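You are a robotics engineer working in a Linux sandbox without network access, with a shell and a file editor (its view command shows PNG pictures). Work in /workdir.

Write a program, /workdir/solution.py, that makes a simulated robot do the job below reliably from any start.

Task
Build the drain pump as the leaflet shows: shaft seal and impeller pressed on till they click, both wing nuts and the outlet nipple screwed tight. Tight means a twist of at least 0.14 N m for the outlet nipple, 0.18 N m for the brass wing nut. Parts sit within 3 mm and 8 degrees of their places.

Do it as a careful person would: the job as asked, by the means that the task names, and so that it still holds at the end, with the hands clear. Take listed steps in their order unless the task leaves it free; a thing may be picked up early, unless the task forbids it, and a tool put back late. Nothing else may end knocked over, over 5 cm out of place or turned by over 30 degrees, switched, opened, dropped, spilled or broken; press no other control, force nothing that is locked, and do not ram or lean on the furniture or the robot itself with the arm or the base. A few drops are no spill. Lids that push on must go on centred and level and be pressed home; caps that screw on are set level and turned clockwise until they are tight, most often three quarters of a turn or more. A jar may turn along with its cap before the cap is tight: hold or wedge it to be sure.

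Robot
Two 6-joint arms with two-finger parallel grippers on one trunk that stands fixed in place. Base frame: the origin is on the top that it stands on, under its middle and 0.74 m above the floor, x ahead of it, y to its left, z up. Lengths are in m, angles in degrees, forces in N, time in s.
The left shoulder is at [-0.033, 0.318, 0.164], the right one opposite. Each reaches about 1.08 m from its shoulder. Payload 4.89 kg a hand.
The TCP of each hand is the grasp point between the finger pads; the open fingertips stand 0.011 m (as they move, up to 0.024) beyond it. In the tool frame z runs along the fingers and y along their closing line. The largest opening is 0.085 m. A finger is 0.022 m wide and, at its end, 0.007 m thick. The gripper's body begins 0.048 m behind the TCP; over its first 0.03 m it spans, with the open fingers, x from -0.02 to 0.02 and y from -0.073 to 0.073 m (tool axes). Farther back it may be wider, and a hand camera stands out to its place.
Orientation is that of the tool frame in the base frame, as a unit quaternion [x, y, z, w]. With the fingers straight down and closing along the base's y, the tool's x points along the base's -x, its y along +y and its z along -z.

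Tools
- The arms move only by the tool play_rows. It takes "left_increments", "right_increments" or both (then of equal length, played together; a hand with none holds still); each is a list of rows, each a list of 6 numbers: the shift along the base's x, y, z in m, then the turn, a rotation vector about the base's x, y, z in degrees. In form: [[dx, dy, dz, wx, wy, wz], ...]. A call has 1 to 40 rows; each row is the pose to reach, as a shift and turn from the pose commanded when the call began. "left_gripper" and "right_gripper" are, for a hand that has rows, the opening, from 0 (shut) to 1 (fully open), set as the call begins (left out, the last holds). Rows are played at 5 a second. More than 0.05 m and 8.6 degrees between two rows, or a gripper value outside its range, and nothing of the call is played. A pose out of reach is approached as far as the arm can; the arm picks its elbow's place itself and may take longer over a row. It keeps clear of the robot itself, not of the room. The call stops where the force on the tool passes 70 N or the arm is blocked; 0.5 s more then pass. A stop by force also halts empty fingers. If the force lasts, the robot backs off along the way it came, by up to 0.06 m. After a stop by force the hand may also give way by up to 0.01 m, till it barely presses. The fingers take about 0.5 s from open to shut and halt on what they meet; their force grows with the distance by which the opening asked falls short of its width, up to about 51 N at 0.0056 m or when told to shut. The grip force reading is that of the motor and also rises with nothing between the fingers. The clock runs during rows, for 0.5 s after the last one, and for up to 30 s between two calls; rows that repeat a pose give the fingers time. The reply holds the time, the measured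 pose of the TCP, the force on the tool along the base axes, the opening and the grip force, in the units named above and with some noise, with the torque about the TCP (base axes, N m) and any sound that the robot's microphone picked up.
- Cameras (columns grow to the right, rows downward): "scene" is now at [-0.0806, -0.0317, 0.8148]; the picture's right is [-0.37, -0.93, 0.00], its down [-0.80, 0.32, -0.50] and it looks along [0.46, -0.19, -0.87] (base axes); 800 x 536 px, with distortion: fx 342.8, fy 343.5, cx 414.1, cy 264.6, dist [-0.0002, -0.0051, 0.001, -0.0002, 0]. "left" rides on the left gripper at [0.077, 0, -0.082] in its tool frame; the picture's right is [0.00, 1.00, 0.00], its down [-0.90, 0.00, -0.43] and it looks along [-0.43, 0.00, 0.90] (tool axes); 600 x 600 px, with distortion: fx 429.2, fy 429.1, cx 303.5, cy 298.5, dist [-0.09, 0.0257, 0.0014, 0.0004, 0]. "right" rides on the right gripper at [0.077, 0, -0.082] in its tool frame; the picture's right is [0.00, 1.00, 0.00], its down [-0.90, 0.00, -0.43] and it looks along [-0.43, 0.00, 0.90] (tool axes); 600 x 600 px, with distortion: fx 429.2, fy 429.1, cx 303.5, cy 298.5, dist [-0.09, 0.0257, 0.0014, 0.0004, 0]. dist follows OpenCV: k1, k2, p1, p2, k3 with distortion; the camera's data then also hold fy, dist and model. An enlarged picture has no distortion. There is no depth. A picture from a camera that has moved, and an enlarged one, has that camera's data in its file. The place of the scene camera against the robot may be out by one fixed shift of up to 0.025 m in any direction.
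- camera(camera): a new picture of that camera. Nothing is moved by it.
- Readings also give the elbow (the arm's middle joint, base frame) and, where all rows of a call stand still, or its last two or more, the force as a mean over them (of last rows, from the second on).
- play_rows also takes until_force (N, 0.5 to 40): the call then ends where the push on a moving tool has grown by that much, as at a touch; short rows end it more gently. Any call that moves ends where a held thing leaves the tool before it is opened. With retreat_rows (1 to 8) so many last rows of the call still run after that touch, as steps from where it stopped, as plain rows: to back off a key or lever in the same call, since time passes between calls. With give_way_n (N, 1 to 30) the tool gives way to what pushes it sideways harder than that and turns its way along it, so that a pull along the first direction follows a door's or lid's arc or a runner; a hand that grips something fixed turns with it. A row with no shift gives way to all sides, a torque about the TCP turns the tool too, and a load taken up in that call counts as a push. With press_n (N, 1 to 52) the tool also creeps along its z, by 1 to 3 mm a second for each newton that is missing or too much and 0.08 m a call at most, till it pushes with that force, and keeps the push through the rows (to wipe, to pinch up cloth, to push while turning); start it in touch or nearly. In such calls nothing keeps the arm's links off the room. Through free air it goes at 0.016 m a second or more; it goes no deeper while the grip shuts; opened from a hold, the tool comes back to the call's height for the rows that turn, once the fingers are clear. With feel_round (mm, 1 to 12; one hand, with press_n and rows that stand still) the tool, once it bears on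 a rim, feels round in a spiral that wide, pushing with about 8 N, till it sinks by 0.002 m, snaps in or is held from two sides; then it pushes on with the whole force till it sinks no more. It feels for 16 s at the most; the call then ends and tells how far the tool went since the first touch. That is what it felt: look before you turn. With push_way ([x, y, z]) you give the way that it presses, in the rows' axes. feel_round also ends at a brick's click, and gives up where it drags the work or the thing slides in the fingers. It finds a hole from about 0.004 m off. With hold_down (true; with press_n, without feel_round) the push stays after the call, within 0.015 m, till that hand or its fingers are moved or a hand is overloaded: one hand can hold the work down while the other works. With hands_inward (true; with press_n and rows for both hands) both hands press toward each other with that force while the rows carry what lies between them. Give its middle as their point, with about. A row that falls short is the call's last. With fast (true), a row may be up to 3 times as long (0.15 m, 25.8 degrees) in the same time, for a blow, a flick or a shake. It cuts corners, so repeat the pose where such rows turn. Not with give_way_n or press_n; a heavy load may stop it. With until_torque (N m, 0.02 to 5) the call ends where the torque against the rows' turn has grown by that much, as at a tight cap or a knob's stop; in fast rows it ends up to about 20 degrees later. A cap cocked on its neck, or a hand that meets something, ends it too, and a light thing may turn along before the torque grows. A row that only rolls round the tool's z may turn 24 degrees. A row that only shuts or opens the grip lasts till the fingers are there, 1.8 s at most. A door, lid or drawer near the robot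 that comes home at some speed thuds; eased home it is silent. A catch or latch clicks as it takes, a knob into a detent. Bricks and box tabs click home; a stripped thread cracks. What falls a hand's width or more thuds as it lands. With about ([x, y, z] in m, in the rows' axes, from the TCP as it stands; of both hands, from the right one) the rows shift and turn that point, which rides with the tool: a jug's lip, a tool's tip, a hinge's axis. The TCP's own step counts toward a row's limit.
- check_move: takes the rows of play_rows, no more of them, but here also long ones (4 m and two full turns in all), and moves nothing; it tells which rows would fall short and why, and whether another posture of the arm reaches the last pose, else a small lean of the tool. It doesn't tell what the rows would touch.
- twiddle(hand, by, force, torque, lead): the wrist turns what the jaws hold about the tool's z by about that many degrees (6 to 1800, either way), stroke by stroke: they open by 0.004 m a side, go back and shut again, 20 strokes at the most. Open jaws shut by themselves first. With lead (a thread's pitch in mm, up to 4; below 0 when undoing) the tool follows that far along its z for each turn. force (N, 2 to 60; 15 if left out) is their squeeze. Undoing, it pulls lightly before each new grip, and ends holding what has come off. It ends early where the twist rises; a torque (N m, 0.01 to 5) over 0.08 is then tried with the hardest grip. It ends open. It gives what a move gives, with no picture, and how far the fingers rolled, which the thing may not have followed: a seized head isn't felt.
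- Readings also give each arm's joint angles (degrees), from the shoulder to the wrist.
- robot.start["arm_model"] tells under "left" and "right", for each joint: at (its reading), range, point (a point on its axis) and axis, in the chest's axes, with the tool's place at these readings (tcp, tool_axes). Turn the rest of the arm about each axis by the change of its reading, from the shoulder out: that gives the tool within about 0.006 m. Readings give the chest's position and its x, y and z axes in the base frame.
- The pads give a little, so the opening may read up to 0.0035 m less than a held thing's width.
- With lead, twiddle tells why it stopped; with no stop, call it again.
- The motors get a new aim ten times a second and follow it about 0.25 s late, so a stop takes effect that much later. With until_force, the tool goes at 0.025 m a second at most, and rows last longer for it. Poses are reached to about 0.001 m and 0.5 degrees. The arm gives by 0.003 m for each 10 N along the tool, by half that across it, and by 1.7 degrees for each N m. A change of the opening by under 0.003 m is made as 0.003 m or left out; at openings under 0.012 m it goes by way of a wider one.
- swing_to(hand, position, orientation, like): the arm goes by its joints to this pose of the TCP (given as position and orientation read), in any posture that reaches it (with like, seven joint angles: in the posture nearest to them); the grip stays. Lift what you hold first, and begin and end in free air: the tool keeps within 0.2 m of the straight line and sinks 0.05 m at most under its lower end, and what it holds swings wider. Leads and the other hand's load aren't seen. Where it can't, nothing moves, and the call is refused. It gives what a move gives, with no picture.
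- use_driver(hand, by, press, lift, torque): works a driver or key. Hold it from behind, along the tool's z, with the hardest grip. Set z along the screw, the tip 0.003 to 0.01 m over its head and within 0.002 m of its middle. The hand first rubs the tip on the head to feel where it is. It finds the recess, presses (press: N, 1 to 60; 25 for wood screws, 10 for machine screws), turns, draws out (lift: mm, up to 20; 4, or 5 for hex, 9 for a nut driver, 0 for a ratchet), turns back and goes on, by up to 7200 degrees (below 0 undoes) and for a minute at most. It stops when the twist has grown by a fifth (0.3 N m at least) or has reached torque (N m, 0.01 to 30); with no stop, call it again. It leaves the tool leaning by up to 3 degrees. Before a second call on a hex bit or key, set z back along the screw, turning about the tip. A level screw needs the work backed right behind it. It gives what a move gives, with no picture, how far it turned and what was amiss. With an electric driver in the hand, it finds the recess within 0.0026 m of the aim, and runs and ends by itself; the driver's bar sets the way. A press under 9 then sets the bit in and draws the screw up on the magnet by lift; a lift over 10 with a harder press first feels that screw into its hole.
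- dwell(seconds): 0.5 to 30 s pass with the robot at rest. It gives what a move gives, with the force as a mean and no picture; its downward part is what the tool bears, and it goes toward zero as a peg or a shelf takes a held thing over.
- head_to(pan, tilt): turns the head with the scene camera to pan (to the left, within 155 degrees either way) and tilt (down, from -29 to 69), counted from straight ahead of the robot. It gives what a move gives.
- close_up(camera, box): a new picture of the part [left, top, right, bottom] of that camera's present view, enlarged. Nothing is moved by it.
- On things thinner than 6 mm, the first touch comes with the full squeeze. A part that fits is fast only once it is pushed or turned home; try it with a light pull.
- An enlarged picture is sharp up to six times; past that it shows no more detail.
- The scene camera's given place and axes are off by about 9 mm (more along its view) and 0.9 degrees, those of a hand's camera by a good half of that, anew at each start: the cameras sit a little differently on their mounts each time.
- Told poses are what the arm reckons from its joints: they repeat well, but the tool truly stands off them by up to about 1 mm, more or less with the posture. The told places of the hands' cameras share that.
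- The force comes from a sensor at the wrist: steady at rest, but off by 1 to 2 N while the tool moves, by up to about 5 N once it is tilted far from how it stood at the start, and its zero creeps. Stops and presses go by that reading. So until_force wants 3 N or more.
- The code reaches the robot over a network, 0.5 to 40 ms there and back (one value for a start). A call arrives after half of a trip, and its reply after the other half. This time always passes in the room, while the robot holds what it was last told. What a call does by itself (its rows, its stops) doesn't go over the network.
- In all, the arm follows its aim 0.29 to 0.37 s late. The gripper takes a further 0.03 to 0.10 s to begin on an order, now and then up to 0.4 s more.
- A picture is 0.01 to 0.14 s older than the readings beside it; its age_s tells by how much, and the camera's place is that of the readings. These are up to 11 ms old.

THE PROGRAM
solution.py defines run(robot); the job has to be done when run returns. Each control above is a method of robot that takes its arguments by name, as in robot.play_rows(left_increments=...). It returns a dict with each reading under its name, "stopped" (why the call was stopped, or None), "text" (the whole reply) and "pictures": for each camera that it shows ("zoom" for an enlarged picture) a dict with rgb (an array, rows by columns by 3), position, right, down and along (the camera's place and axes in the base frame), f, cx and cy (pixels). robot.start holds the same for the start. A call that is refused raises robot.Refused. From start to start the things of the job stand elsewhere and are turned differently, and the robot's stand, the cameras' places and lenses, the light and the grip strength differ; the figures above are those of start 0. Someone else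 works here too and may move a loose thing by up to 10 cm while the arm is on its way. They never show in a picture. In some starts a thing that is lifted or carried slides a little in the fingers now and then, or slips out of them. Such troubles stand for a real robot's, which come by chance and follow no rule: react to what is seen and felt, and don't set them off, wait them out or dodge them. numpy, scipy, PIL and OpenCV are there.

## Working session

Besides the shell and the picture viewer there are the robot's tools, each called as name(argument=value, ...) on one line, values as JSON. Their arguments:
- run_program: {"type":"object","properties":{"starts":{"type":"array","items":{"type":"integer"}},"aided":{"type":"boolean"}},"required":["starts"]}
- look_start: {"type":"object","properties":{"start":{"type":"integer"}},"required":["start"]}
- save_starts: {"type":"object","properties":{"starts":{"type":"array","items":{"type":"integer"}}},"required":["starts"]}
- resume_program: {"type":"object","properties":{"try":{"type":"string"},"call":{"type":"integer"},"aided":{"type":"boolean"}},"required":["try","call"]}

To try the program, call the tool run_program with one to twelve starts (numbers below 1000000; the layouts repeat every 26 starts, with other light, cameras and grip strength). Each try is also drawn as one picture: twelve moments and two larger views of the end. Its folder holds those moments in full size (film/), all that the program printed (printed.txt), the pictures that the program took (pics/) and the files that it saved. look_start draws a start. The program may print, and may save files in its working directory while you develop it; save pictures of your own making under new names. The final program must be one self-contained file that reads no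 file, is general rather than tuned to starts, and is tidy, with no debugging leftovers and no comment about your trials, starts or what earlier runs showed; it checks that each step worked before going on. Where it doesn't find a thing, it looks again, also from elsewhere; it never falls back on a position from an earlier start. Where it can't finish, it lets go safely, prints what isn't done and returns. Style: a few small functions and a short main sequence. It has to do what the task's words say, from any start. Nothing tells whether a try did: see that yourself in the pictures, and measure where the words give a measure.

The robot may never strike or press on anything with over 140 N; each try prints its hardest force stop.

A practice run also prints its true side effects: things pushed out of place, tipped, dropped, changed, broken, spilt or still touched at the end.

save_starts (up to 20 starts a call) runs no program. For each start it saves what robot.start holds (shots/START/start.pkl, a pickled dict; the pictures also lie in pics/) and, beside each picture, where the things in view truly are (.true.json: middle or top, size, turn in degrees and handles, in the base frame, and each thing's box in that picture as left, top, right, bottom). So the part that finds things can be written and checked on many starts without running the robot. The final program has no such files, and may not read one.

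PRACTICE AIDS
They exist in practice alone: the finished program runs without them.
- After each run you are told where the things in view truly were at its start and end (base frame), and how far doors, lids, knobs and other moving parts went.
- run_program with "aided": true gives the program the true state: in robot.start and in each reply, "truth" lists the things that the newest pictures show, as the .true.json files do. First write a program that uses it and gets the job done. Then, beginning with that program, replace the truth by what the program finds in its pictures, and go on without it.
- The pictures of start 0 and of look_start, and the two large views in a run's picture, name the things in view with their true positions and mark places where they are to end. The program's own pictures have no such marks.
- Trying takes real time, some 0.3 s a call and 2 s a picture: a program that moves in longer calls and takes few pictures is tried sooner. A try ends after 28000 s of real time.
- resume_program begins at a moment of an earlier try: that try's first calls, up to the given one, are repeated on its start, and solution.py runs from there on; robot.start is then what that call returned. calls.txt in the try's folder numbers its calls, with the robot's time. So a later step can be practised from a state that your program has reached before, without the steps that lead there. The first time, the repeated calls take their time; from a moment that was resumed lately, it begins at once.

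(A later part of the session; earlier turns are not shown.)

```bash
cd /workdir; cat src/f_plan.py src/g_find.py
```

```text
# ---------------------------------------------------------------- keeping clear of everything

TRANSIT = 0.2
CHANCE = np.random.default_rng(0)
HEAD_DOUBT, HAND_DOUBT, CLOSE_DOUBT = 0.05, 0.012, 0.002
GROUND = np.array(list(itertools.product(np.arange(-0.4, 0.9, 0.03), np.arange(-0.9, 0.9, 0.03), [0])))


class Bench:
    """The two arms, and what is known of the things on the table."""

    def __init__(self, robot):
        self.robot, self.builder, self.helper = robot, Arm(robot, 'right'), Arm(robot, 'left')
        self.things, self.pump, self.screws, self.ground = [], None, {}, None
        self.loose = {name: kind.count for name, kind in KINDS.items()}
        self.glances = np.zeros(len(GROUND))

    def other(self, arm):
        return self.helper if arm is self.builder else self.builder

    def named(self, name):
        return [thing for thing in self.things if thing.name == name]

    def in_front(self, points):
        """Which points lie on the stretch of table that the leaflet faces, where the work is laid out."""
        across, ahead = carry(inv(self.named('leaflet')[0].pose), points).T[:2]
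        return (abs(across - 0.05) < 0.58) & (abs(ahead + 0.24) < 0.36) & ((abs(across) > 0.2) | (ahead < -0.05))

    def look(self, arm, point=None, radius=None):
        balls = np.vstack([MAST, arm.balls[:FIRST_WRIST], self.other(arm).balls])
        return View(arm.zoom(point, radius), arm.mount, balls, arm.pose, arm.width)

    def look_at(self, arm, thing, margin):
        view = self.look(arm, thing.middle, thing.shape.radius + margin)
        view.screens = [other for other in self.things if other is not thing]
        return view

    def supposing(self, thing, *moved):
        """The bench as it would be with a thing taken away, or moved."""
        future = copy.copy(self)
        future.things = [other for other in self.things if other is not thing] + list(moved)
        return future


def thing_gaps(thing, balls):
    """The gap between each ball and a thing, whose solids count as reaching down to the table."""
    x, y, half_x, half_y, r, _, top = thing.shape.solids.T
    u, v, w = np.moveaxis(carry(inv(thing.pose), balls[..., :3]), -1, 0)[..., None]
    flat = np.hypot(np.maximum(abs(u - x) - half_x, 0), np.maximum(abs(v - y) - half_y, 0)) - r - thing.doubt
    return np.hypot(np.maximum(flat, 0), np.maximum(w - top, 0)).min(-1) - balls[..., 3]


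def ball_gaps(balls, others):
    """The gap between each ball and the nearest of the others."""
    gaps = cdist(balls.reshape(-1, 4)[:, :3], others[:, :3]) - others[:, 3]
    return gaps.min(1).reshape(balls.shape[:-1]) - balls[..., 3]


def leeway(balls, things, spare=()):
    """The room that each ball of an arm has beyond its margin to the mast, its own arm, the table and the things.

    The pads and the load may touch the things in spare."""
    gaps = ball_gaps(balls, MAST) - 0.008
    outer, inner = balls[:, FIRST_WRIST:, None], balls[:, None, :FIRST_ELBOW]
    own = norm(outer[..., :3] - inner[..., :3], axis=3) - outer[..., 3] - inner[..., 3] - 0.03
    gaps[:, FIRST_WRIST:] = np.minimum(gaps[:, FIRST_WRIST:], own.min(2))
    part = slice(FIRST_SHOULDER, FIRST_PAD)
    gaps[:, part] = np.minimum(gaps[:, part], balls[:, part, 2] - balls[:, part, 3])
    for thing in things:
        part = slice(FIRST_SHOULDER, FIRST_PAD if thing in spare else None)
        gaps[:, part] = np.minimum(gaps[:, part], thing_gaps(thing, balls[:, part]) - 0.005)
    return gaps


def between(start, goal):
    return np.linspace(start, goal, int((abs(goal - start) / (1.5, 1.5, 1.5, 3, 3, 5)).max()) + 2)


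def shortest(nodes, free):
    """The shortest way from the first row of joint angles to the second, over others, along free legs; or None."""
    costs, checked = cdist(*[nodes * (1, 1, 1, 0.5, 0.5, 0.5)] * 2, 'chebyshev') + 5, set()
    for _ in range(150):
        lengths, before = dijkstra(costs, indices=1, return_predecessors=True)
        if np.isinf(lengths[0]):
            break
        legs = [(0, before[0])]
        while legs[-1][1] != 1:
            legs.append((legs[-1][1], before[legs[-1][1]]))
        for i, j in sorted(set(legs) - checked):
            if not free(between(nodes[i], nodes[j])).all():
                costs[i, j] = costs[j, i] = np.inf
                break
            checked.add((i, j))
        else:
            return np.vstack([between(nodes[i], nodes[j]) for i, j in legs])
    return None


def route(bench, arm, goal, width):
    """Rows of joint angles that lead an arm to a goal at transit height or above, clear of everything."""
    start, other = arm.joints, bench.other(arm).balls

    def room(joints):
        balls = body(arm.hand, joints, width, arm.load)
        gaps = np.minimum(leeway(balls, bench.things), ball_gaps(balls, other) - 0.03)
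        return np.c_[gaps, links(arm.hand, joints)[-1][:, 2, 3] - TRANSIT + 0.01]

    least, ends = np.minimum(room([start, goal]).min(0), 0) - MM, links(arm.hand, [start, goal])[-1]
    raised = joints_for(arm.hand, [rise(up) @ end for end in ends for up in (0.07, 0.15, 0.23)])
    upright_ones = [posture(turn, roll, radius, height) for turn in (start[0], goal[0]) for roll in (start[5], goal[5])
                    for radius, height in ((0.27, 0.3), (0.3, 0.42), (0.38, 0.25), (0.45, 0.42), (0.55, 0.3), (0.65, 0.42))]
    for count in (0, 12, 30):
        scattered = np.repeat([start, goal], count, 0) + CHANCE.normal(0, (12, 15, 15, 20, 15, 25), (2 * count, 6))
        nodes = np.vstack([start, goal, raised, upright_ones, np.clip(scattered, *LIMITS.T)])
        path = shortest(nodes[(room(nodes) > least).all(1)], lambda joints: room(joints) > least)
        if path is not None:
            return path
    arm.missed.append(ends[1])
    raise Trouble(f'the {arm.hand} arm has no free way')


def backed(pose, height=TRANSIT):
    """A tool pose drawn back along the fingers till it is at least so high."""
    return pose @ rise(max(height - pose[2, 3], 0) / pose[2, 2])


def travel(bench, arm, goal, width=None):
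    """Takes the tool to a pose: back to transit height, across, and in along the fingers."""
    step = difference(arm.pose, goal)
    if norm(step[:2]) > 0.02 or norm(step[3:]) > 20 or abs(joints_for(arm.hand, goal)[0, 5] - arm.joints[5]) > 30:
        if arm.pose[2, 3] < TRANSIT - 0.005 and arm.line(backed(arm.pose), 0.03):
            raise Trouble(f'the {arm.hand} hand was stopped on its way up')
        way_in = joints_for(arm.hand, [backed(goal, height) for height in np.linspace(TRANSIT, 0, 21)])
        arm.follow(np.vstack([route(bench, arm, way_in[0], width or arm.width), way_in]), width)
    elif arm.line(goal, 0.03, width=width):
        raise Trouble(f'the {arm.hand} hand met something')
    arm.expect(goal)


def turn_range(bench, arm):
    """How far an arm may turn on its foot. Its shoulder, which sweeps low, keeps off the tall things;
    the builder's stands still till the motor is located, and the helper stays over the table."""
    now = arm.joints[0]
    if arm is bench.builder and bench.loose['motor'] > sum(thing.doubt < HEAD_DOUBT for thing in bench.named('motor')):
        return now - 2, now + 2
    low, high = LIMITS[0] if arm is bench.builder else (min(arm.first_turn, -30), 130)
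    turns = now + np.arange(-330, 331, 2)
    shoulders = body(arm.hand, np.outer(turns, np.eye(6)[0]))[:, FIRST_SHOULDER:FIRST_UPPER]
    for thing in bench.named('motor') + bench.named('leaflet'):
        gaps = thing_gaps(thing, shoulders).min(1)
        blocked = turns[gaps < min(0.005, gaps[len(turns) // 2])]
        low, high = max([low, *blocked[blocked < now] + 2]), min([high, *blocked[blocked > now] - 2])
    return low, high


def waiting_places(bench, arm):
    """Joint angles at which an arm may wait, with their costs: as it stands, or drawn in and turned aside."""
    now, (low, high) = arm.joints[0], turn_range(bench, arm)
    turns = np.unique(np.clip(np.r_[now, -150:151:15], low, high))
    joints = np.array([posture(turn, 0, 0.33, 0.42) for turn in turns])
    balls = body(arm.hand, joints, arm.width, arm.load)
    clear = leeway(balls, bench.things)[:, FIRST_UPPER + 2:].min(1) > 0
    clear &= ball_gaps(balls, bench.other(arm).balls).min(1) > 0.03
    outward = np.maximum(min(arm.first_turn, -75) - turns, 0)
    return [(0.0, arm.joints), *zip((0.3 + abs(turns - now) / 300 + outward / 40)[clear], joints[clear])]


class Plan(NamedTuple):
    cost: float
    arm: Arm
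    poses: np.ndarray
    wait: np.ndarray


def choose(bench, arm, options, costs=0, width=OPEN, load=NOTHING, spare=()):
    """The cheapest option (a row of tool poses) that an arm can take, with the other arm's waiting place; or None."""
    options, other = np.array(options), bench.other(arm)
    joints = joints_for(arm.hand, options).reshape(len(options), -1, 6)
    costs = costs + (abs(joints[:, 0] - arm.joints) / (200, 200, 200, 400, 400, 400)).max(1) + 0 * joints.sum((1, 2))
    costs += 5 * sum(alike(pose, options[:, -1], 0.1, 20) for pose in arm.missed)
    low, high = turn_range(bench, arm)
    costs[((joints[..., 0] < low) | (joints[..., 0] > high)).any(1)] = np.nan
    order, places = np.argsort(costs)[:np.isfinite(costs).sum()], None
    for batch in (order[k:k + 36] for k in range(0, len(order), 36)):
        balls = body(arm.hand, joints[batch].reshape(-1, 6), width, load)
        room = leeway(balls, bench.things, spare).reshape(len(batch), -1).min(1)
        if room.max() < 0:
            continue
        batch, balls, room = batch[room >= 0], balls.reshape(len(batch), -1, 4)[room >= 0], room[room >= 0]
        places, plans = places or waiting_places(bench, other), []
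        for cost, wait in places:
            there = body(other.hand, wait, other.width, other.load)[0]
            inner, outer = (ball_gaps(balls, part).min(1) - 0.03 for part in np.split(there, [FIRST_UPPER + 4]))
            tight = np.interp(np.minimum(room, inner), (0, 0.015, 0.06), (1.2, 0.3, 0)) + 8 * np.maximum(0.15 - outer, 0)
            totals = np.where(np.minimum(inner, outer) > 0, costs[batch] + cost + tight, np.inf)
            plans.append(Plan(totals.min(), arm, options[batch[totals.argmin()]], wait))
        best = min(plans, key=lambda plan: plan.cost)
        if np.isfinite(best.cost):
            return best
    return None


def make_way(bench, plan):
    """Sends the other arm to the plan's waiting place."""
    other = bench.other(plan.arm)
    if abs(plan.wait - other.joints).max() > 1:
        travel(bench, other, links(other.hand, plan.wait)[-1][0])


def wake(arm):
    """Lifts a hand over everything, and unfolds an arm that stands bent over backward."""
    if arm.lift(0.39 - arm.pose[2, 3]):
        raise Trouble(f'the {arm.hand} hand could not rise')
    if not abs(joints_for(arm.hand, arm.pose)[0] - arm.joints).max() < 5:
        joints = posture(arm.joints[0], arm.joints[5], 0.25, 0.42)
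        pose = links(arm.hand, joints)[-1][0]
        arm.reply = arm.robot.swing_to(hand=arm.hand, position=pose[:3, 3].tolist(), like=np.insert(joints, 2, 0).tolist(),
                                       orientation=Rotation.from_matrix(pose[:3, :3]).as_quat().tolist())

# ---------------------------------------------------------------- finding the things

def enter(bench, found):
    """Notes a thing that was seen, unless it is known better already."""
    known = [thing for thing in bench.named(found.name) if thing is not bench.pump or found.kind is thing.kind]
    near = min(known, key=lambda thing: apart(thing.pose, found.pose), default=None)
    if near and apart(near.pose, found.pose) < 0.025 + 1.5 * abs(near.doubt - found.doubt):
        better = (found.doubt, -found.score) < (near.doubt, -near.score)
    elif len(known) < bench.loose[found.name]:
        return bench.things.append(found)
    else:
        near = min(known, key=lambda thing: thing.score, default=None)
        better = near and found.score > near.score and found.doubt <= near.doubt
    if better:
        near.pose, near.doubt, near.score = found.pose, found.doubt, found.score


def notice(bench, view, doubt):
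    """Notes all the things that a wide view shows."""
    eye = view.camera[:3, 3]
    shown = view.shows(GROUND) & (norm(GROUND - eye, axis=1) < 1.45 * eye[2]) & bench.in_front(GROUND)
    bench.glances += shown * (1 if doubt < HEAD_DOUBT else 0.2)
    if shown.sum() < 10:
        return
    area = np.array([GROUND[shown].min(0) - 0.03, GROUND[shown].max(0) + 0.03])[:, :2]
    for kind in KINDS.values():
        if kind.name == 'motor' and bench.pump:
            kind = bench.pump.kind
        if not (kind.circles and bench.loose[kind.name]):
            continue
        for thing in sightings(view, kind, area):
            foot = np.r_[thing.pose[:3, 3], 0]
            free = kind.name in ('ring', 'ball') or all(thing_gaps(other, foot) > 0 for other in view.screens)
            if free and bench.in_front(foot[:3]):
                view.screens.append(thing.at(thing.pose))
                thing.doubt = doubt if norm(foot[:3] - eye) < 1.4 * eye[2] else HEAD_DOUBT
                enter(bench, thing)


def head_view(bench, box):
    balls = np.vstack([MAST, bench.builder.balls, bench.helper.balls])
    return View(bench.robot.close_up(camera='scene', box=box)['pictures']['zoom'], np.zeros(6), balls)


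def look_with_head(bench):
    """Turns the head till it sees the leaflet, and searches the table in front of that."""
    for tilt, pan in itertools.product((69, 55), (-20, 150, 60, -110)):
        bench.robot.head_to(pan=pan, tilt=tilt)
        leaflet = leaflet_in(head_view(bench, [0, 0, 800, 536]))
        if leaflet:
            break
    else:
        raise Trouble('found no leaflet')
    leaflet.doubt = HEAD_DOUBT
    enter(bench, leaflet)
    for x, y in itertools.product((110, 360), (70, 276)):
        view = head_view(bench, [x, y, x + 330, y + 260])
        view.screens = [Thing(leaflet.kind, leaflet.pose)]
        notice(bench, view, HEAD_DOUBT)


def look_with_hand(bench, arm):
    """Searches what a hand's camera shows."""
    view = bench.look(arm)
    for known in bench.named('leaflet'):
        leaflet = known.doubt > HAND_DOUBT and len(view.outline(known)[0]) > 60 and leaflet_in(view, known)
        if leaflet:
            known.pose, known.doubt = leaflet.pose, HAND_DOUBT
        view.screens.append(Thing(known.kind, known.pose))
    notice(bench, view, HAND_DOUBT)


def viewpoint(bench, arm, thing, distance, avoid=()):
    """A plan to point a hand's camera at a thing, from another side than the poses in avoid."""
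    yaws = [yaw for yaw in range(0, 360, 15)
            if all(norm(difference(pose, spin(yaw) @ DOWN)[3:]) > 65 for pose in avoid)]
    tilts, aim = (0, 15, -15, 30, -28), frame(-CAMERA - SIGHT * distance)
    options = [frame(thing.middle) @ spin(yaw) @ DOWN @ frame(turn=(0, -tilt, 0)) @ aim for yaw in yaws for tilt in tilts]
    sight = np.pad(CAMERA + np.arange(0.05, distance - 0.06, 0.02)[:, None] * SIGHT, ((0, 0), (0, 1)))
    return yaws and choose(bench, arm, [[backed(pose), pose] for pose in options], np.tile(np.abs(tilts), len(yaws)) / 30,
                           arm.width if arm.held else OPEN, np.vstack([sight, arm.load]), [thing])


def go(bench, plan, pose, width=None):
    make_way(bench, plan)
    travel(bench, plan.arm, pose, None if plan.arm.held else width)


def visit(bench, thing):
    """Searches round a thing's supposed place with the hand that gets there best."""
    for distance in (0.42, 0.33, 0.5):
        plans = [viewpoint(bench, arm, thing, distance) for arm in (bench.builder, bench.helper)]
        plans = [(plan.cost + (plan.arm is bench.helper), k) + (plan,) for k, plan in enumerate(plans) if plan]
        if plans:
            plan = min(plans)[-1]
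            go(bench, plan, plan.poses[-1], OPEN)
            return look_with_hand(bench, plan.arm)


def survey(bench, names, looks=30, hint=None):
    """Looks about, first near the hint, till the parts named are found and have been seen from a hand."""
    middle = carry(bench.named('leaflet')[0].pose, np.array([0, -0.3, 0])) if hint is None else hint
    for _ in range(looks):
        vague = sorted((t for t in bench.things if t.doubt > HAND_DOUBT), key=lambda t: t.name not in ('motor', 'leaflet'))
        if vague and bench.named('motor'):
            visit(bench, vague[0])
            if vague[0].doubt > HAND_DOUBT and vague[0].name == 'leaflet':
                vague[0].doubt = HAND_DOUBT
            elif vague[0].doubt > HAND_DOUBT:
                bench.things.remove(vague[0])
        elif any(len(bench.named(name)) < bench.loose[name] for name in names):
            open_ground = bench.in_front(GROUND) & (cdist(GROUND[:, :2], FEET).min(1) > 0.09)
            spot = GROUND[np.where(open_ground, bench.glances + norm(GROUND - middle, axis=1), np.inf).argmin()]
            visit(bench, Thing(KINDS['ball'], frame(spot)))
            bench.glances += 0.5 * (norm(GROUND - spot, axis=1) < 0.07)
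        else:
            return


def lose(bench, thing):
    """Forgets where a thing was, and searches for it again."""
    if thing in bench.things:
        bench.things.remove(thing)
    bench.glances[:] = 0
    survey(bench, [thing.name], hint=thing.pose[:3, 3] * (1, 1, 0))
```

```bash
cd /workdir; cat src/h_hand.py
```

```text
# ---------------------------------------------------------------- measuring from close by

FINE = (2, 1.5, 1, 0.7, 0.5, 0.4)


def track(views, thing, reach, turns=(0,), freedom=STANDING):
    """Measures a thing that lies within reach of its supposed place; tells whether it is there."""
    trial, view = thing.at(thing.pose), views[-1]
    slide(view, trial, reach, turns, blur=max(round(MM * view.f / norm(thing.middle - view.camera[:3, 3])), 1.5))
    found = fit(views, trial, FINE, freedom) > 0.42
    if found:
        thing.pose, thing.doubt = trial.pose, CLOSE_DOUBT
    return found


def align(views, thing):
    """Finds the views' mount, and the place of the thing that they show; gives the share of edges that then match."""
    points, start, seen = thing.shape.edges[::8, :3], thing.pose, []
    for view in views:
        trial = thing.at(start)
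        matches(view, trial, 0.03, (-4, 0, 4))
        seen.append(view.project(carry(trial.pose, points)))

    def misses(x):
        views[0].mount[:], thing.pose = x[:6] * (MM, MM, MM, 0.1, 0.1, 0.1), displaced(start, np.r_[x[6:8] * MM, 0, 0, 0, x[8]])
        return np.r_[np.ravel([view.project(carry(thing.pose, points)) for view in views] - np.array(seen)) / 20, x[:6] / 6]

    misses(least_squares(misses, np.zeros(9)).x)
    return fit(views, thing, (4, 3, 2, 1.5, 1, 1, 0.7, 0.5, 0.5), STANDING, (0.01, 0.01, 0.01, 1, 1, 1))


def viewpoints(bench, arm, thing):
    """Plans, one at a time, to see a thing from four sides."""
    poses = []
    for distance in (0.26, 0.2, 0.26, 0.2):
        plan = viewpoint(bench, arm, thing, distance, poses) or viewpoint(bench, arm, thing, 0.32, poses)
        if plan:
            poses.append(plan.poses[-1])
            yield plan


def calibrate(bench, arm):
    """Finds how a hand's camera sits on its mount, by looking at one thing from several sides."""
    for thing in (thing for name in ('motor', 'housing', 'board', 'impeller', 'nipple') for thing in bench.named(name)):
        if len(list(viewpoints(bench, arm, thing))) < 3:
            continue
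        views, trial = [], thing.at(thing.pose)
        for plan in viewpoints(bench, arm, thing):
            go(bench, plan, plan.poses[-1], OPEN)
            views.append(bench.look_at(arm, thing, 0.025))
        arm.calibrated = len(views) > 2 and align(views, trial) > 0.55
        if arm.calibrated:
            thing.pose, thing.doubt = trial.pose, CLOSE_DOUBT
            return
        arm.mount[:] = 0
    raise Trouble(f'the {arm.hand} camera could not be set right')


def holds_on(bench, arm):
    """Measures how the held thing sits in the fingers; tells whether it is still there."""
    thing, axes = arm.held, arm.pose[:3, :3]
    views = [bench.look(arm, thing.middle, thing.shape.radius + 0.008)]
    for drop, reaches in ((0, FINE), (3, (3,) + FINE), (7, (3,) + FINE)):
        trial = thing.at(rise(-drop * MM) @ thing.pose)
        if fit(views, trial, reaches, (0.0015, 0.0007, 0.003, 2, 5, 4), axes=axes) > 0.5:
            if lean(trial.pose) < 1.5:
                trial.pose = upright(trial.pose)
                fit(views, trial, FINE[-3:], (0.001, 0.001, 0.001, 0, 0, 2))
            thing.pose, arm.hold = trial.pose, inv(arm.pose) @ trial.pose
            return True
    return False


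# ---------------------------------------------------------------- picking up and setting down

class Grip(NamedTuple):
    """In mm: the fingertips' height over the foot, the width between the pads, the opening on the way in,
    how much less than the width is asked, and how far the TCP is from the axis. turns: where the pads may lie."""
    tips: float
    width: float
    opening: float
    squeeze: float = 99
    aside: float = 0
    turns: tuple = tuple(range(0, 360, 15))


GRIPS = {'motor': Grip(66.5, 46.7, 68, turns=(0, 180)), 'seal': Grip(4, 20, 34, squeeze=1.5),
         'impeller': Grip(1, 41.6, 56, turns=tuple(range(30, 360, 60))), 'ring': Grip(0.6, 6.7, 22, aside=25.5),
         'housing': Grip(36, 30.1, 46), 'nut': Grip(2, 14.4, 28, turns=(0, 180, 15, -15, 165, 195)),
         'ball': Grip(3, 16, 30, squeeze=1.5), 'nipple': Grip(18, 17.8, 32)}
UPRIGHT, TILTS = (0,), (0, 12, -12, 24, -24, 35, -35, 45, -45)


def grasp(grip, turn=0, tilt=0):
    """The tool's pose on a part; tilted, it leans about the closing line with its lower corner kept at height."""
    return (spin(turn) @ frame((0, grip.aside * MM, (grip.tips + 6 * abs(np.sin(np.radians(tilt)))) * MM)) @ DOWN
            @ frame(turn=(0, tilt, 0)) @ frame((5 * MM * np.sign(tilt), 0, -fingertips(grip.width * MM))))


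def grasp_plan(bench, arm, thing, tilts, roughly=False):
    """A plan to grasp a thing; roughly, the small things round it are left out till they are seen from close by."""
    grip = GRIPS[thing.name]
    grasps = np.array([grasp(grip, turn, tilt) for turn in grip.turns for tilt in tilts])
    costs = np.array([abs(tilt) / 20 + (thing.name == 'nut' and turn % 180 > 0) for turn in grip.turns for tilt in tilts])
    if thing.name == 'housing' and bench.pump and arm is bench.builder:
        costs += np.nan_to_num(abs(joints_for(arm.hand, bench.pump.pose @ rise(0.08) @ grasps)[:, 5]) / 200, nan=9)
    foot = np.r_[thing.pose[:3, 3], 0]
    spare = [other for other in bench.things if other is thing or other.name == 'board' and thing_gaps(other, foot) < 0.012
             or roughly and other.doubt > CLOSE_DOUBT and other.name != 'leaflet']
    options = [[backed(pose), pose] for pose in thing.pose @ grasps]
    sight = np.pad(np.linspace(CAMERA, (0, 0, 0), 8), ((0, 0), (0, 1)))
    plans = (choose(bench, arm, options, costs, grip.opening * MM, load, spare) for load in (sight, NOTHING))
    return next(filter(None, plans), None)


def look_over(bench, plan, thing):
    """Hovers over a thing and measures it and its neighbours; gives the view of it."""
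    arm, period = plan.arm, thing.kind.period
    go(bench, plan, plan.poses[-1] @ rise(-0.09), GRIPS[thing.name].opening * MM)
    wide = bench.look(arm)
    for other in bench.things:
        if other.doubt > CLOSE_DOUBT and other.name not in ('leaflet', thing.name) and apart(other.pose, thing.pose) < 0.15:
            track([wide], other, 0.015, (-5, 0, 5))
    view = bench.look_at(arm, thing, 0.025)
    if not track([view], thing, 0.022, range(0, period or 1, 5)):
        lose(bench, thing)
        raise Trouble(f'the {thing.name} was not where it had been seen')
    return view


def reach_round(arm, thing, goal):
    """Lowers the open fingers round a thing, feeling for anything in their way."""
    last = np.r_[3 * MM * goal[:3, 2], 0, 0, 0]
    if arm.line(goal @ rise(-3 * MM), 0.005, until_force=8) or arm.shift(last):
        raise Trouble(f'the fingers met something at the {thing.name}')
    arm.expect(goal)


def take(bench, plan, thing, tilts):
    """Picks a thing up after a look from above and one from just over it."""
    arm, grip = plan.arm, GRIPS[thing.name]
    views = [look_over(bench, plan, thing)]
    plan = grasp_plan(bench, arm, thing, tilts)
    if not plan:
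        raise Trouble(f'there is no room for the fingers round the {thing.name}')
    on_thing = inv(thing.pose) @ plan.poses[-1]
    over = (thing.shape.solids[:, 6].max() + (9 - grip.tips) * MM) / -on_thing[2, 2]
    go(bench, plan, plan.poses[-1] @ rise(-over), grip.opening * MM)
    views.append(bench.look_at(arm, thing, 0.01))
    raised = any(thing_gaps(board, np.r_[thing.pose[:3, 3], 0]) < 0.01 for board in bench.named('board'))
    if not track(views, thing, 0.004, freedom=(0.02, 0.02, 0.01 * (raised and thing.name != 'ring'), 0, 0, 20)):
        raise Trouble(f'the {thing.name} was not under the hand')
    goal = thing.pose @ on_thing
    reach_round(arm, thing, goal)
    arm.grip((grip.width - grip.squeeze) * MM)
    if abs(arm.width - grip.width * MM) > 3 * MM:
        arm.grip(grip.opening * MM)
        raise Trouble(f'the fingers missed the {thing.name}')
    bench.things.remove(thing)
    bench.loose[thing.name] -= 1
    arm.held, arm.hold = thing, inv(on_thing)
    arm.line(arm.pose @ rise(-0.05), 0.01)
    if not holds_on(bench, arm):
        raise Trouble(f'the {thing.name} slipped from the fingers')


def release(arm):
    """Opens the fingers and draws them back; gives the thing that they held."""
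    thing, arm.held = arm.held, None
    arm.grip(GRIPS[thing.name].opening * MM)
    arm.line(arm.pose @ rise(-0.05), 0.012)
    return thing


def lower(arm, height, force=5):
    """Lowers the held thing till it bears on something, to 3 mm under a height at most."""
    return arm.lift(height - 3 * MM - arm.held.pose[2, 3], 0.0025, until_force=force)


def free_spots(bench, thing):
    """Poses on the table where a thing has room, first those that are roomy, near and handy for the builder."""
    others = [other for other in bench.things if other is not thing]
    turns = (0, 45, -45, 90) if thing.name == 'motor' else (0,)
    spots = np.array([frame(place) @ spin(heading(thing.pose) + turn) for place in bench.ground for turn in turns])
    edges = np.vstack([np.zeros(3), thing.shape.edges[::6, :3]]) * (1, 1, 0)
    balls = np.pad(edges @ spots[:, :3, :3].transpose(0, 2, 1) + spots[:, None, :3, 3], ((0, 0), (0, 0), (0, 1)))
    room = np.min([ball_gaps(balls, np.c_[FEET, (0, 0, 0), (0.12, 0.11, 0.11)])]
                  + [thing_gaps(other, balls) - 0.03 * (other is bench.pump) for other in others], axis=(0, 2))
    reach = norm(spots[:, :2, 3] - SHOULDER['right'][:2], axis=1)
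    costs = (60 * np.maximum(abs(reach - 0.46) - 0.17, 0) + 40 * np.maximum(0.06 - room, 0)
             + 2 * norm(spots[:, :3, 3] - thing.pose[:3, 3], axis=1) + np.tile(np.abs(turns), len(bench.ground)) / 200)
    return spots[room > 0.008][np.argsort(costs[room > 0.008])]


def landings(bench, arm, thing, hold):
    """Plans to set a thing down on the free spots that an arm reaches, the best first."""
    turns = np.array([spin(turn) for turn in range(0, 360, 180 if thing.name == 'motor' else 30)]) @ inv(hold)
    for spot in free_spots(bench, thing):
        if np.isfinite(joints_for(arm.hand, spot @ turns)).any():
            plan = choose(bench.supposing(thing), arm, [[backed(pose), pose] for pose in spot @ turns], 0,
                          GRIPS[thing.name].opening * MM, thing.at(hold).balls)
            if plan:
                yield plan


def suits(bench, thing):
    """Whether the builder can work on a thing where it stands: grasp a part upright, turn its hand over the motor."""
    if thing.name != 'motor':
        return grasp_plan(bench, bench.builder, thing, UPRIGHT, roughly=True) is not None
    pump = thing.at(thing.pose)
    pump.shape = FINISHED
    places = [thing.pose @ frame((x * MM, y * MM, 0.15)) for x, y in ((0, 0), (-STUD, 0), (STUD, 0), (0, OUTLET))]
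    poses = np.array([place @ spin(turn) @ DOWN for place in places for turn in range(0, 360, 30)])
    rolls = joints_for('right', poses)[:, 5]
    return (norm(thing.pose[:2, 3] - SHOULDER['right'][:2]) > 0.255 and np.isnan(rolls).sum() <= len(places)
            and choose(bench.supposing(thing, pump), bench.builder, [poses[np.isfinite(rolls)]], 0, 0.04, spare=[pump]) is not None)


def landing(bench, arm, thing, hold):
    """The best plan to set a thing down, and whether the builder can then work on it."""
    first = None
    for plan in itertools.islice(landings(bench, arm, thing, hold), 12):
        moved, first = thing.at(plan.poses[-1] @ hold), first or plan
        if suits(bench.supposing(thing, moved), moved):
            return plan, True
    return first, False


def set_down(bench, arm):
    """Sets what a hand holds on a free spot of the table."""
    plan, _ = landing(bench, arm, arm.held, arm.hold)
    if not plan:
        raise Trouble(f'there is no free spot for the {arm.held.name}')
    spot = upright(plan.poses[-1] @ arm.hold)
    go(bench, plan, rise(0.025) @ plan.poses[-1])
    if not holds_on(bench, arm):
        raise Trouble(f'the {arm.held.name} slipped from the fingers')
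    arm.line(rise(0.008) @ spot @ inv(arm.hold))
    lower(arm, 0)
    thing = release(arm)
    thing.pose = upright(frame((0, 0, -thing.pose[2, 3])) @ thing.pose)
    bench.things.append(thing)
    bench.loose[thing.name] += 1


def relocate(bench, thing):
    """Carries a thing to where the builder can work on it, or else nearer to there."""
    tilts, choices = TILTS[:3] if thing.name == 'motor' else TILTS, []
    for arm in (bench.builder, bench.helper):
        plan = grasp_plan(bench, arm, thing, tilts, roughly=True)
        end, good = landing(bench, arm, thing, inv(plan.poses[-1]) @ thing.pose) if plan else (None, False)
        if end:
            choices.append((not good, plan.cost + (arm is bench.helper), len(choices), plan))
    if not choices:
        raise Trouble(f'neither hand can move the {thing.name}')
    plan = min(choices)[-1]
    if not plan.arm.calibrated:
        return calibrate(bench, plan.arm)
    take(bench, plan, thing, tilts)
    set_down(bench, plan.arm)


def make_handy(bench, name):
    """Gives a thing of this name, standing where the builder can work on it."""
    for _ in range(6):
        survey(bench, [name])
        things = sorted(bench.named(name), key=lambda thing: apart(thing.pose, bench.builder.pose))
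        if not things:
            raise Trouble(f'found no {name}')
        handy = next((thing for thing in things if suits(bench, thing)), None)
        if not handy:
            relocate(bench, things[0])
        elif bench.builder.calibrated:
            return handy
        else:
            calibrate(bench, bench.builder)
    raise Trouble(f'the {name} could not be brought within reach')


def fetch(bench, name):
    """Gets a part upright into the builder's hand."""
    if bench.builder.held is None:
        part = make_handy(bench, name)
        take(bench, grasp_plan(bench, bench.builder, part, UPRIGHT, roughly=True), part, UPRIGHT)
```

```bash
cd /workdir; cat src/i_build.py; cat src/y.py src/x_dbg.py src/mk.sh
```

```text
# ---------------------------------------------------------------- putting parts on the pump

SEAL_SEAT, IMPELLER_SEAT, RING_SEAT, HOUSING_SEAT = (0, 0, 71), (0, 0, 83), (0, 0, 65.5), (0, 0, 71.2)
NUT_SEATS, BALL_SEAT, NIPPLE_SEAT = ((-STUD, 0, 102.4), (STUD, 0, 102.4)), (0, OUTLET, 96), (0, OUTLET, 103)
SHAFT_TOP, STUD_TOP, OUTLET_TOP = 93.7, 111, 113.2
ANY_TURN = range(0, 360, 10)


def on_pump(bench, seat, height=None):
    """The pose of a seat (mm in the motor's frame), or of the place at another height over it."""
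    return bench.pump.pose @ frame(np.array([*seat[:2], seat[2] if height is None else height]) * MM)


def sees_pump(bench, seat, reach, turns=(0,)):
    """Measures the pump from the builder's hand, most closely round a seat; tells whether it is there."""
    arm = bench.builder
    views = [bench.look(arm, on_pump(bench, seat)[:3, 3], 0.045), bench.look(arm)]
    for view in views:
        view.screens = [arm.held] if arm.held else []
    return track(views, bench.pump, reach, turns)


def hover(bench, seat, hold, turns, roll=None, width=None):
    """Goes high over a seat, with the wrist near a roll if one is given, and finds the pump; gives the turn taken."""
    arm = bench.builder
    for _ in range(3):
        high = on_pump(bench, seat, bench.pump.shape.solids[:, 6].max() / MM + 15)
        poses = np.array([high @ spin(turn) @ inv(hold) for turn in turns])
        costs = 0 if roll is None else abs(joints_for(arm.hand, poses)[:, 5] - roll) / 10
        plan = choose(bench, arm, [[backed(pose), pose] for pose in poses], costs, width or arm.width, arm.load, [bench.pump])
        if not plan:
            raise Trouble('the hand cannot get over the pump')
        go(bench, plan, plan.poses[-1], width)
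        if arm.held and not holds_on(bench, arm):
            raise Trouble(f'the {arm.held.name} slipped from the fingers')
        if sees_pump(bench, seat, 0.02, range(-20, 21, 2)):
            return heading(inv(high) @ plan.poses[-1] @ hold)
        lose(bench, bench.pump)
        bench.pump = bench.named('motor')[0]
    raise Trouble('the pump could not be measured')


def line_up(bench, seat, entry, turns=ANY_TURN, roll=None):
    """Brings the held part level over its seat, just above the height at which it first touches."""
    arm = bench.builder
    turn = spin(hover(bench, seat, arm.hold, turns, roll))
    arm.line(on_pump(bench, seat, entry + 8) @ turn @ inv(arm.hold))
    if not (holds_on(bench, arm) and sees_pump(bench, seat, 0.002)):
        raise Trouble(f'the {arm.held.name} could not be lined up')
    arm.line(on_pump(bench, seat, entry + 2.5) @ turn @ inv(arm.hold))


def sink(arm, height, force=5):
    """Lowers the held part to rest at a height (mm), feeling round for the hole if it stands on the rim."""
    lower(arm, height * MM, force)
    if arm.held.pose[2, 3] > (height + 6) * MM:
        arm.play(np.zeros((4, 6)), press_n=8, feel_round=3)
        arm.lift(3 * MM)
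        lower(arm, height * MM, force)
    if arm.held.pose[2, 3] > (height + 2.5) * MM:
        raise Trouble(f'the {arm.held.name} does not go down to its seat')


def add(bench, part, seat):
    """Makes a part a piece of the pump; one whose turn is not fixed counts as a plain post."""
    pump, kind, shape = bench.pump, part.kind, part.shape
    if kind.period in (60, 180):
        shape = Shape(solids=[post(shape.radius / MM, 0, shape.solids[:, 6].max() / MM)])
    pump.shape = pump.shape.plus(shape, np.array(seat) * MM)
    pump.kind = pump.kind._replace(shape=pump.shape)
    if part.name in ('impeller', 'housing'):
        skin, *circles = ((radius, height + seat[2]) for radius, height in (kind.skin, *kind.circles))
        pump.kind = pump.kind._replace(circles=circles, skin=skin, tint=kind.tint)


def sits(bench, part, seat):
    """Whether a part that was let go is seen on its seat."""
    part.pose = on_pump(bench, seat)
    share = fit([bench.look_at(bench.builder, part, 0.01)], part, FINE, (0.001, 0.001, 0.002, 3, 3, 0))
    return share > 0.5 and norm(difference(on_pump(bench, seat), part.pose)[:3]) < 2.5 * MM and lean(part.pose) < 4


def stand_motor(bench):
    bench.pump = make_handy(bench, 'motor')


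def lay_on_shaft(bench, name, seat):
    fetch(bench, name)
    bench.builder.clicks = 0
    line_up(bench, seat, SHAFT_TOP)
    sink(bench.builder, seat[2] + 1)
    add(bench, release(bench.builder), seat)


def press_home(bench, seat, height):
    """Presses on a part of this height (mm) on the shaft, with the fingers astride the shaft, till it clicks."""
    arm, width = bench.builder, 0.009
    tips = inv(rise(fingertips(width)) @ DOWN)
    turn = spin(hover(bench, seat, tips, ANY_TURN, width=width))
    arm.line(on_pump(bench, seat, max(seat[2] + height, SHAFT_TOP) + 6) @ turn @ inv(tips))
    arm.lift((seat[2] + height - 3) * MM - (arm.pose @ tips)[2, 3], 0.0025, until_force=5)
    for force in (25, 38, 52):
        arm.play(np.zeros((8, 6)), press_n=force)
        if arm.clicks:
            break
    arm.lift(0.04)
    if not arm.clicks:
        raise Trouble('there was no click')


def lay_ring(bench):
    """Lets the ring down over the impeller, held by its wall with the fingers away from the studs."""
    arm = bench.builder
    fetch(bench, 'ring')
    level = heading(inv(arm.hold) @ DOWN)
    line_up(bench, RING_SEAT, 95, (-level, 180 - level))
    ring = release(arm)
    if not sits(bench, ring, RING_SEAT):
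        raise Trouble('the ring does not lie round the boss')
    add(bench, ring, RING_SEAT)


def lay_housing(bench):
    fetch(bench, 'housing')
    line_up(bench, HOUSING_SEAT, STUD_TOP, (0,))
    sink(bench.builder, HOUSING_SEAT[2], force=10)
    add(bench, release(bench.builder), HOUSING_SEAT)


def lay_ball(bench):
    arm = bench.builder
    fetch(bench, 'ball')
    line_up(bench, BALL_SEAT, OUTLET_TOP)
    lower(arm, (OUTLET_TOP - GRIPS['ball'].tips) * MM, force=4)
    ball = release(arm)
    ball.pose = on_pump(bench, BALL_SEAT, BALL_SEAT[2] + 7)
    if not tinted(bench.look(arm, ball.middle, 0.02), ball):
        raise Trouble('the ball does not lie in the outlet')
    add(bench, ball, BALL_SEAT)


# ---------------------------------------------------------------- screwing

class Thread(NamedTuple):
    """In mm: the heights at which the part first touches and at which it rests on the thread, and the pitch.
    twist (N m) is what it is tightened to, by this grip."""
    entry: float
    start: float
    pitch: float
    twist: float
    grip: Grip


THREADS = {'nut': Thread(STUD_TOP, 108.5, 1, 0.26, Grip(11.2, 2.8, 38)),
           'nipple': Thread(OUTLET_TOP + 1, 114, 4, 0.24, Grip(8, 33.8, 44))}
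FIRST_STROKE = 310


def turning(degrees, step, depth=0.0):
    """Rows that turn the tool clockwise by so much, at a depth under where it stands."""
    angles = np.linspace(0, degrees, int(np.ceil(abs(degrees) / step)) + 1)[1:]
    return np.c_[np.zeros((len(angles), 2)), 0 * angles - depth, np.zeros((len(angles), 2)), -angles]


def upward_force(arm):
    arm.play(np.zeros((3, 6)))
    return arm.reading('wrist_force')[2]


def start_thread(bench, name, seat):
    """Sets a part on its thread and turns it till a light pull shows that it has caught."""
    arm, thread = bench.builder, THREADS[name]
    fetch(bench, name)
    line_up(bench, seat, thread.entry, roll=-160)
    free = upward_force(arm)
    sink(arm, thread.start)
    rows = turning(FIRST_STROKE, 8.2, 2 * MM)
    rows[:, 2] += rows[:, 5] / 360 * (thread.pitch + 0.7) * MM
    arm.play(np.vstack([(0, 0, -2 * MM, 0, 0, 0), rows]), about=(arm.held.pose - arm.pose)[:3, 3].tolist())
    arm.lift(4.5 * MM)
    if upward_force(arm) > free - 3:
        raise Trouble(f'the {name} did not catch its thread')
    arm.lift(-2 * MM)
    part = release(arm)
    part.turned = FIRST_STROKE
    bench.screws[seat] = part
    add(bench, part, seat)


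def get_round(bench, seat):
    """Puts the open fingers round the part on a thread, with room for the wrist to turn."""
    arm, part = bench.builder, bench.screws[seat]
    grip = THREADS[part.name].grip
    turns = heading(inv(bench.pump.pose) @ part.pose) + np.arange(0, 360, part.kind.period or 15)
    turn = hover(bench, seat, inv(grasp(grip)), turns, -110, grip.opening * MM)
    part.pose = on_pump(bench, seat, part.pose[2, 3] / MM) @ spin(turn)
    views = [bench.look(arm, part.middle, 0.03)]
    if not track(views, part, 0.001, range(-36, 37, 3), (0.0003, 0.0003, 0.002, 0, 0, 10)):
        raise Trouble(f'the {part.name} is not on its thread')
    turn = heading(inv(bench.pump.pose) @ part.pose) if part.kind.period else turn
    reach_round(arm, part, on_pump(bench, seat, part.pose[2, 3] / MM) @ spin(turn) @ grasp(grip))
    return part


def let_go_of(arm, part):
    grip = THREADS[part.name].grip
    part.pose = arm.pose @ inv(grasp(grip))
    arm.grip(grip.opening * MM)
    arm.lift(0.045)


def run_down(bench, seat, degrees):
    """Spins a part down its thread by half turns, till it has turned so far in all or begins to resist."""
    arm, lean_on = bench.builder, 4 * MM
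    part = get_round(bench, seat)
    thread = THREADS[part.name]
    while True:
        by, before = min(degrees - part.turned, 180), arm.pose
        end = (0, 0, -thread.pitch * MM * by / 360, 0, 0, -by)
        rows = np.vstack([np.zeros((3, 6)), (0, 0, -lean_on, 0, 0, 0), turning(by, 22.5, lean_on), end, end])
        stopped = arm.play(rows, 0, until_torque=0.2)
        part.turned += (heading(before) - heading(arm.pose) + 90) % 360 - 90
        if stopped or part.turned > degrees - 10:
            return let_go_of(arm, part)
        arm.play(np.vstack([np.zeros((3, 6)), turning(-180, 22.5)]), thread.grip.opening * MM)


def tighten(bench, seat, most):
    """Turns a part on, by so many degrees at most, leaning on it so that the pump stays; tells whether it is tight."""
    arm, lean_on = bench.builder, 7 * MM
    part = get_round(bench, seat)
    target, turned, twist = THREADS[part.name].twist, 0, 0.0
    upward_force(arm)
    free = arm.reading('ft_torque')[2]
    arm.grip(0)
    arm.lift(-lean_on)
    while twist < target and turned < most:
        step = np.clip(90 * (target - twist), 4, 20) if turned else 4
        rows = turning(step, 10)
        arm.play(np.vstack([rows, rows[-1], rows[-1]]))
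        turned, twist = turned + step, arm.reading('ft_torque')[2] - free
    arm.play([(0, 0, 0, 0, 0, 8 * twist)] * 2)
    arm.lift(lean_on)
    let_go_of(arm, part)
    return twist >= target


def tighten_nuts(bench):
    """Tightens the nuts by turns, so that the housing stays level, till both are tight."""
    tight = []
    for seat in NUT_SEATS[::-1] * 8:
        tight.append(tighten(bench, seat, 120))
        if tight[-2:] == [True, True]:
            return
    raise Trouble('the wing nuts do not get tight')


def tighten_nipple(bench):
    if not any(tighten(bench, NIPPLE_SEAT, 200) for _ in range(4)):
        raise Trouble('the nipple does not get tight')


# ---------------------------------------------------------------- the job

def raise_hands(bench):
    for arm in (bench.builder, bench.helper):
        wake(arm)


def find_parts(bench):
    """Finds the parts, and notes the area of the table that they and the robot stand on."""
    look_with_head(bench)
    for arm in (bench.builder, bench.helper):
        look_with_hand(bench, arm)
    survey(bench, GRIPS, looks=14)
    survey(bench, ['motor'])
    feet = [thing.balls[thing.balls[:, 2] < 0.02, :2] for thing in bench.things]
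    sides = ConvexHull(np.vstack([FEET, *feet])).equations
    bench.ground = GROUND[(GROUND[:, :2] @ sides[:, :2].T + sides[:, 2] < -0.02).all(1)]


def recover(bench):
    """Frees the hands after a step that failed: what they still hold is set down, what they lost is searched for."""
    for arm in (bench.builder, bench.helper):
        arm.line(backed(arm.pose), 0.012)
        if arm.held and holds_on(bench, arm):
            set_down(bench, arm)
        elif arm.held:
            thing = release(arm)
            bench.loose[thing.name] += 1
            lose(bench, thing)


def attempt(bench, step, *details):
    """Does a step, trying again where it goes wrong."""
    for tries in range(5):
        try:
            if tries:
                recover(bench)
            return step(bench, *details)
        except Trouble as trouble:
            last = trouble
    raise last


STEPS = (('raise the hands', raise_hands),
         ('find the parts', find_parts),
         ('stand the motor ready', stand_motor),
         ('put the seal on', lay_on_shaft, 'seal', SEAL_SEAT),
         ('press the seal home', press_home, SEAL_SEAT, 12),
         ('put the impeller on', lay_on_shaft, 'impeller', IMPELLER_SEAT),
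         ('press the impeller home', press_home, IMPELLER_SEAT, 13),
         ('lay the ring round the boss', lay_ring),
         ('put the housing on', lay_housing),
         ('start the first wing nut', start_thread, 'nut', NUT_SEATS[0]),
         ('run the first wing nut down', run_down, NUT_SEATS[0], 1870),
         ('start the second wing nut', start_thread, 'nut', NUT_SEATS[1]),
         ('run the second wing nut down', run_down, NUT_SEATS[1], 1870),
         ('tighten the wing nuts', tighten_nuts),
         ('put the ball in', lay_ball),
         ('start the nipple', start_thread, 'nipple', NIPPLE_SEAT),
         ('run the nipple down', run_down, NIPPLE_SEAT, 800),
         ('tighten the nipple', tighten_nipple))


def run(robot):
    bench, steps = Bench(robot), list(STEPS)
    try:
        while steps:
            attempt(bench, *steps[0][1:])
            steps.pop(0)
    except (Trouble, robot.Refused) as trouble:
        print(f'Gave up: {trouble}. Not done: {"; ".join(step[0] for step in steps)}.')
    recover(bench)

import os,sys
RESUME=None
VERBOSE=True
def _wrap(name,show):
    f=globals()[name]
    def g(*a,**k):
        o=f(*a,**k); s=show(o,*a,**k)
        if s: print(s)
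        return o
    globals()[name]=g
_S={'n':0}
def _shot(view,*things,tag=''):
    _S['n']+=1; n='o%03d_%s'%(_S['n'],tag); overlay(view,*things,name=n)
    pickle.dump(([dict({k:x for k,x in v.__dict__.items() if k not in('rgb','tones','fields','screens')},screens=[_flat(t,{}) for t in v.screens]) for v in _S['fit'][0]],_flat(things[0],{})),open(n+'.pkl','wb')); return n
_look=Bench.look
def look(self,*a):
    v=_look(self,*a); v.call=self.robot.n-_S.get('base',0); return v
Bench.look=look
_fit=fit
def fit(views,thing,*a,**k):
    o=_fit(views,thing,*a,**k); _S['share']=o; _S['fit']=(views,thing.at(thing.pose)); return o
def _last(tag):
    v,t=_S['fit']; return '%s share %.2f %s'%(P(t.pose),_S['share'],_shot(v[0] if tag=='pump' else v[-1],t,tag=tag))
_wrap('track',lambda o,views,thing,*a,**k:'   track %s %s %s'%(thing.name,o,_last('pump' if len(views)==2 and thing.name=='motor' else thing.name)))
_wrap('holds_on',lambda o,b,arm:'   holds %s %s %s hold %s'%(arm.held.name,o,_last('held'),P(inv(arm.hold)@DOWN)))
_wrap('sits',lambda o,b,part,seat:'   sits %s %s %s'%(part.name,o,_last('sits')))
_wrap('align',lambda o,views,thing:'   align %s %d views %s mount %s'%(thing.name,len(views),_last('cal'),np.round(views[0].mount*[1e3,1e3,1e3,1,1,1],2)))
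_play=Arm.play
def play(self,rows,width=None,**o):
    r=_play(self,rows,width,**o); st=[f.name for f in traceback.extract_stack()[:-1] if f.name not in('shift','line','lift','play','g','<lambda>','<genexpr>')]
    if VERBOSE and st[-1] not in ('grip','upward_force') and (st[-1] not in('follow','travel') or r): say(self,self.hand[0]+':'+st[-1][:9])
    return r
Arm.play=play
_attempt=attempt
def _state(bench):
    d=dict(bench.__dict__); d.pop('robot'); d['builder'],d['helper']=({k:v for k,v in a.__dict__.items() if k!='robot'} for a in (bench.builder,bench.helper))
    for a in ('builder','helper'): d[a]['reply']={k:v for k,v in d[a]['reply'].items() if k!='pictures'}
    return d
class _Pk(pickle.Pickler):
    def persistent_id(s,o): return o.__name__ if isinstance(o,type) and o in (Thing,Shape,Kind) else None
    def reducer_override(s,o): return NotImplemented
def _flat(o,memo):
    if id(o) in memo: return memo[id(o)]
    if isinstance(o,Kind): return ('@Kind',[_flat(x,memo) for x in o])
    if isinstance(o,(Thing,Shape)):
        memo[id(o)]=r=['@'+type(o).__name__,{}]; r[1].update({k:_flat(v,memo) for k,v in o.__dict__.items()}); return r
    if isinstance(o,dict): return {k:_flat(v,memo) for k,v in o.items()}
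    if isinstance(o,list): return [_flat(v,memo) for v in o]
    return o
def _unflat(o,memo):
    if id(o) in memo: return memo[id(o)]
    if isinstance(o,tuple) and len(o)==2 and isinstance(o[0],str) and o[0]=='@Kind':
        v=[_unflat(x,memo) for x in o[1]]; k=KINDS[v[0]]
        if len(v[1].edges)==len(k.shape.edges) and len(v[1].solids)==len(k.shape.solids): return k
        return k._replace(shape=v[1],circles=v[3],skin=v[4],tint=GREY if tuple(v[5])==GREY else v[5])
    if isinstance(o,list) and o and isinstance(o[0],str) and o[0][:1]=='@':
        memo[id(o)]=r=object.__new__({'@Thing':Thing,'@Shape':Shape}[o[0]]); r.__dict__.update({k:_unflat(v,memo) for k,v in o[1].items()}); return r
    if isinstance(o,dict): return {k:_unflat(v,memo) for k,v in o.items()}
    if isinstance(o,list): return [_unflat(v,memo) for v in o]
    return o
def attempt(bench,step,*d):
    k=_S['k']=_S.get('k',-1)+1
    if RESUME and k<RESUME[1]: return
    if RESUME and k==RESUME[1]:
        import glob
        s=_unflat(pickle.load(open(glob.glob('/workdir/runs/%s*/state%02d.pkl'%RESUME)[0],'rb')),{}); bench.robot.n=s.pop('n')
        for a in ('builder','helper'): getattr(bench,a).__dict__.update(s.pop(a))
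        bench.__dict__.update(s)
    else:
        if k: bench.builder.play(np.zeros((1,6)))
        pickle.dump(_flat(dict(_state(bench),n=bench.robot.n),{}),open('state%02d.pkl'%k,'wb'))
    print('STEP %d %s call %d t=%.0f cpu=%.0f'%(k,STEPS[k][0],bench.robot.n,bench.robot.t,time.process_time()))
    def w(bench,*d):
        try: return step(bench,*d)
        except Trouble as e:
            _S.setdefault('troubles',[]).append('%d:%s'%(k,e)); print('TROUBLE',e,[f.name for f in traceback.extract_tb(e.__traceback__)][1:]); raise
    _attempt(bench,w,*d)
    if k==1: inventory(bench)
_run=run
def run(robot):
    robot=Spy(robot); out=sys.stdout; sys.stdout=open('log.txt','w',buffering=1)
    try: _run(robot)
    except Exception: _S.setdefault('troubles',[]).append('CRASH '+traceback.format_exc()[-700:]); traceback.print_exc(file=sys.stdout)
    sys.stdout=out
    print(*[l.strip()[:200] for l in open('log.txt') if l.startswith('Gave')],'END t=%.0f pics=%d cpu=%.0f'%(robot.t,robot.pics,time.process_time()),_S.get('troubles',''))

import pickle,time,traceback
def overlay(view,*things,name=None):
    im=np.clip((view.rgb/255.)**0.7*255,0,255).astype(np.uint8).copy()
    for t in things:
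        for u in view.outline(t)[1]: cv2.circle(im,(int(u[0]*8),int(u[1]*8)),8,(255,0,255),-1,cv2.LINE_AA,3)
    if name: cv2.imwrite(name+'.jpg',im[...,::-1])
    return im
def P(pose): return '(%.1f %.1f %.1f | %.1f lean %.1f)'%(*(pose[:3,3]*1000),heading(pose),min(lean(pose),180-lean(pose)))
class Spy:
    def __init__(s,r): s.r=r; s.start=r.start; s.Refused=r.Refused; s.truth=r.start.get('truth',[]); s.n=0; s.t=0; s.pics=0
    def __getattr__(s,k):
        def f(**a):
            o=getattr(s.r,k)(**a); s.n+=1; s.t=o.get('clock',s.t); s.pics+=k=='close_up'
            if o.get('pictures') and 'truth' in o: s.truth=o['truth']
            return o
        return f
def say(arm,tag):
    r=arm.reply; s=r['text']; i=s.lower().find('heard')
    print('  %-9s #%d t=%.0f %s w=%.1f g=%.0f F=%s T=%s %s %s'%(tag,arm.robot.n,r['clock'],P(arm.pose),arm.width*1000,arm.reading('grip_force'),arm.reading('wrist_force'),arm.reading('ft_torque'),(r['stopped'] or '')[:100],s[i:i+60].split('\n')[0] if i>=0 else ''))
def inventory(bench):
    for t in bench.things: print('   inv',t.name,P(t.pose),'doubt %.3f score %.2f'%(t.doubt,t.score))
cd /workdir/src; cat a_geo.py b_shapes.py c_see.py d_kin.py e_arm.py f_plan.py g_find.py h_hand.py i_build.py "$@" > ../solution.py
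```

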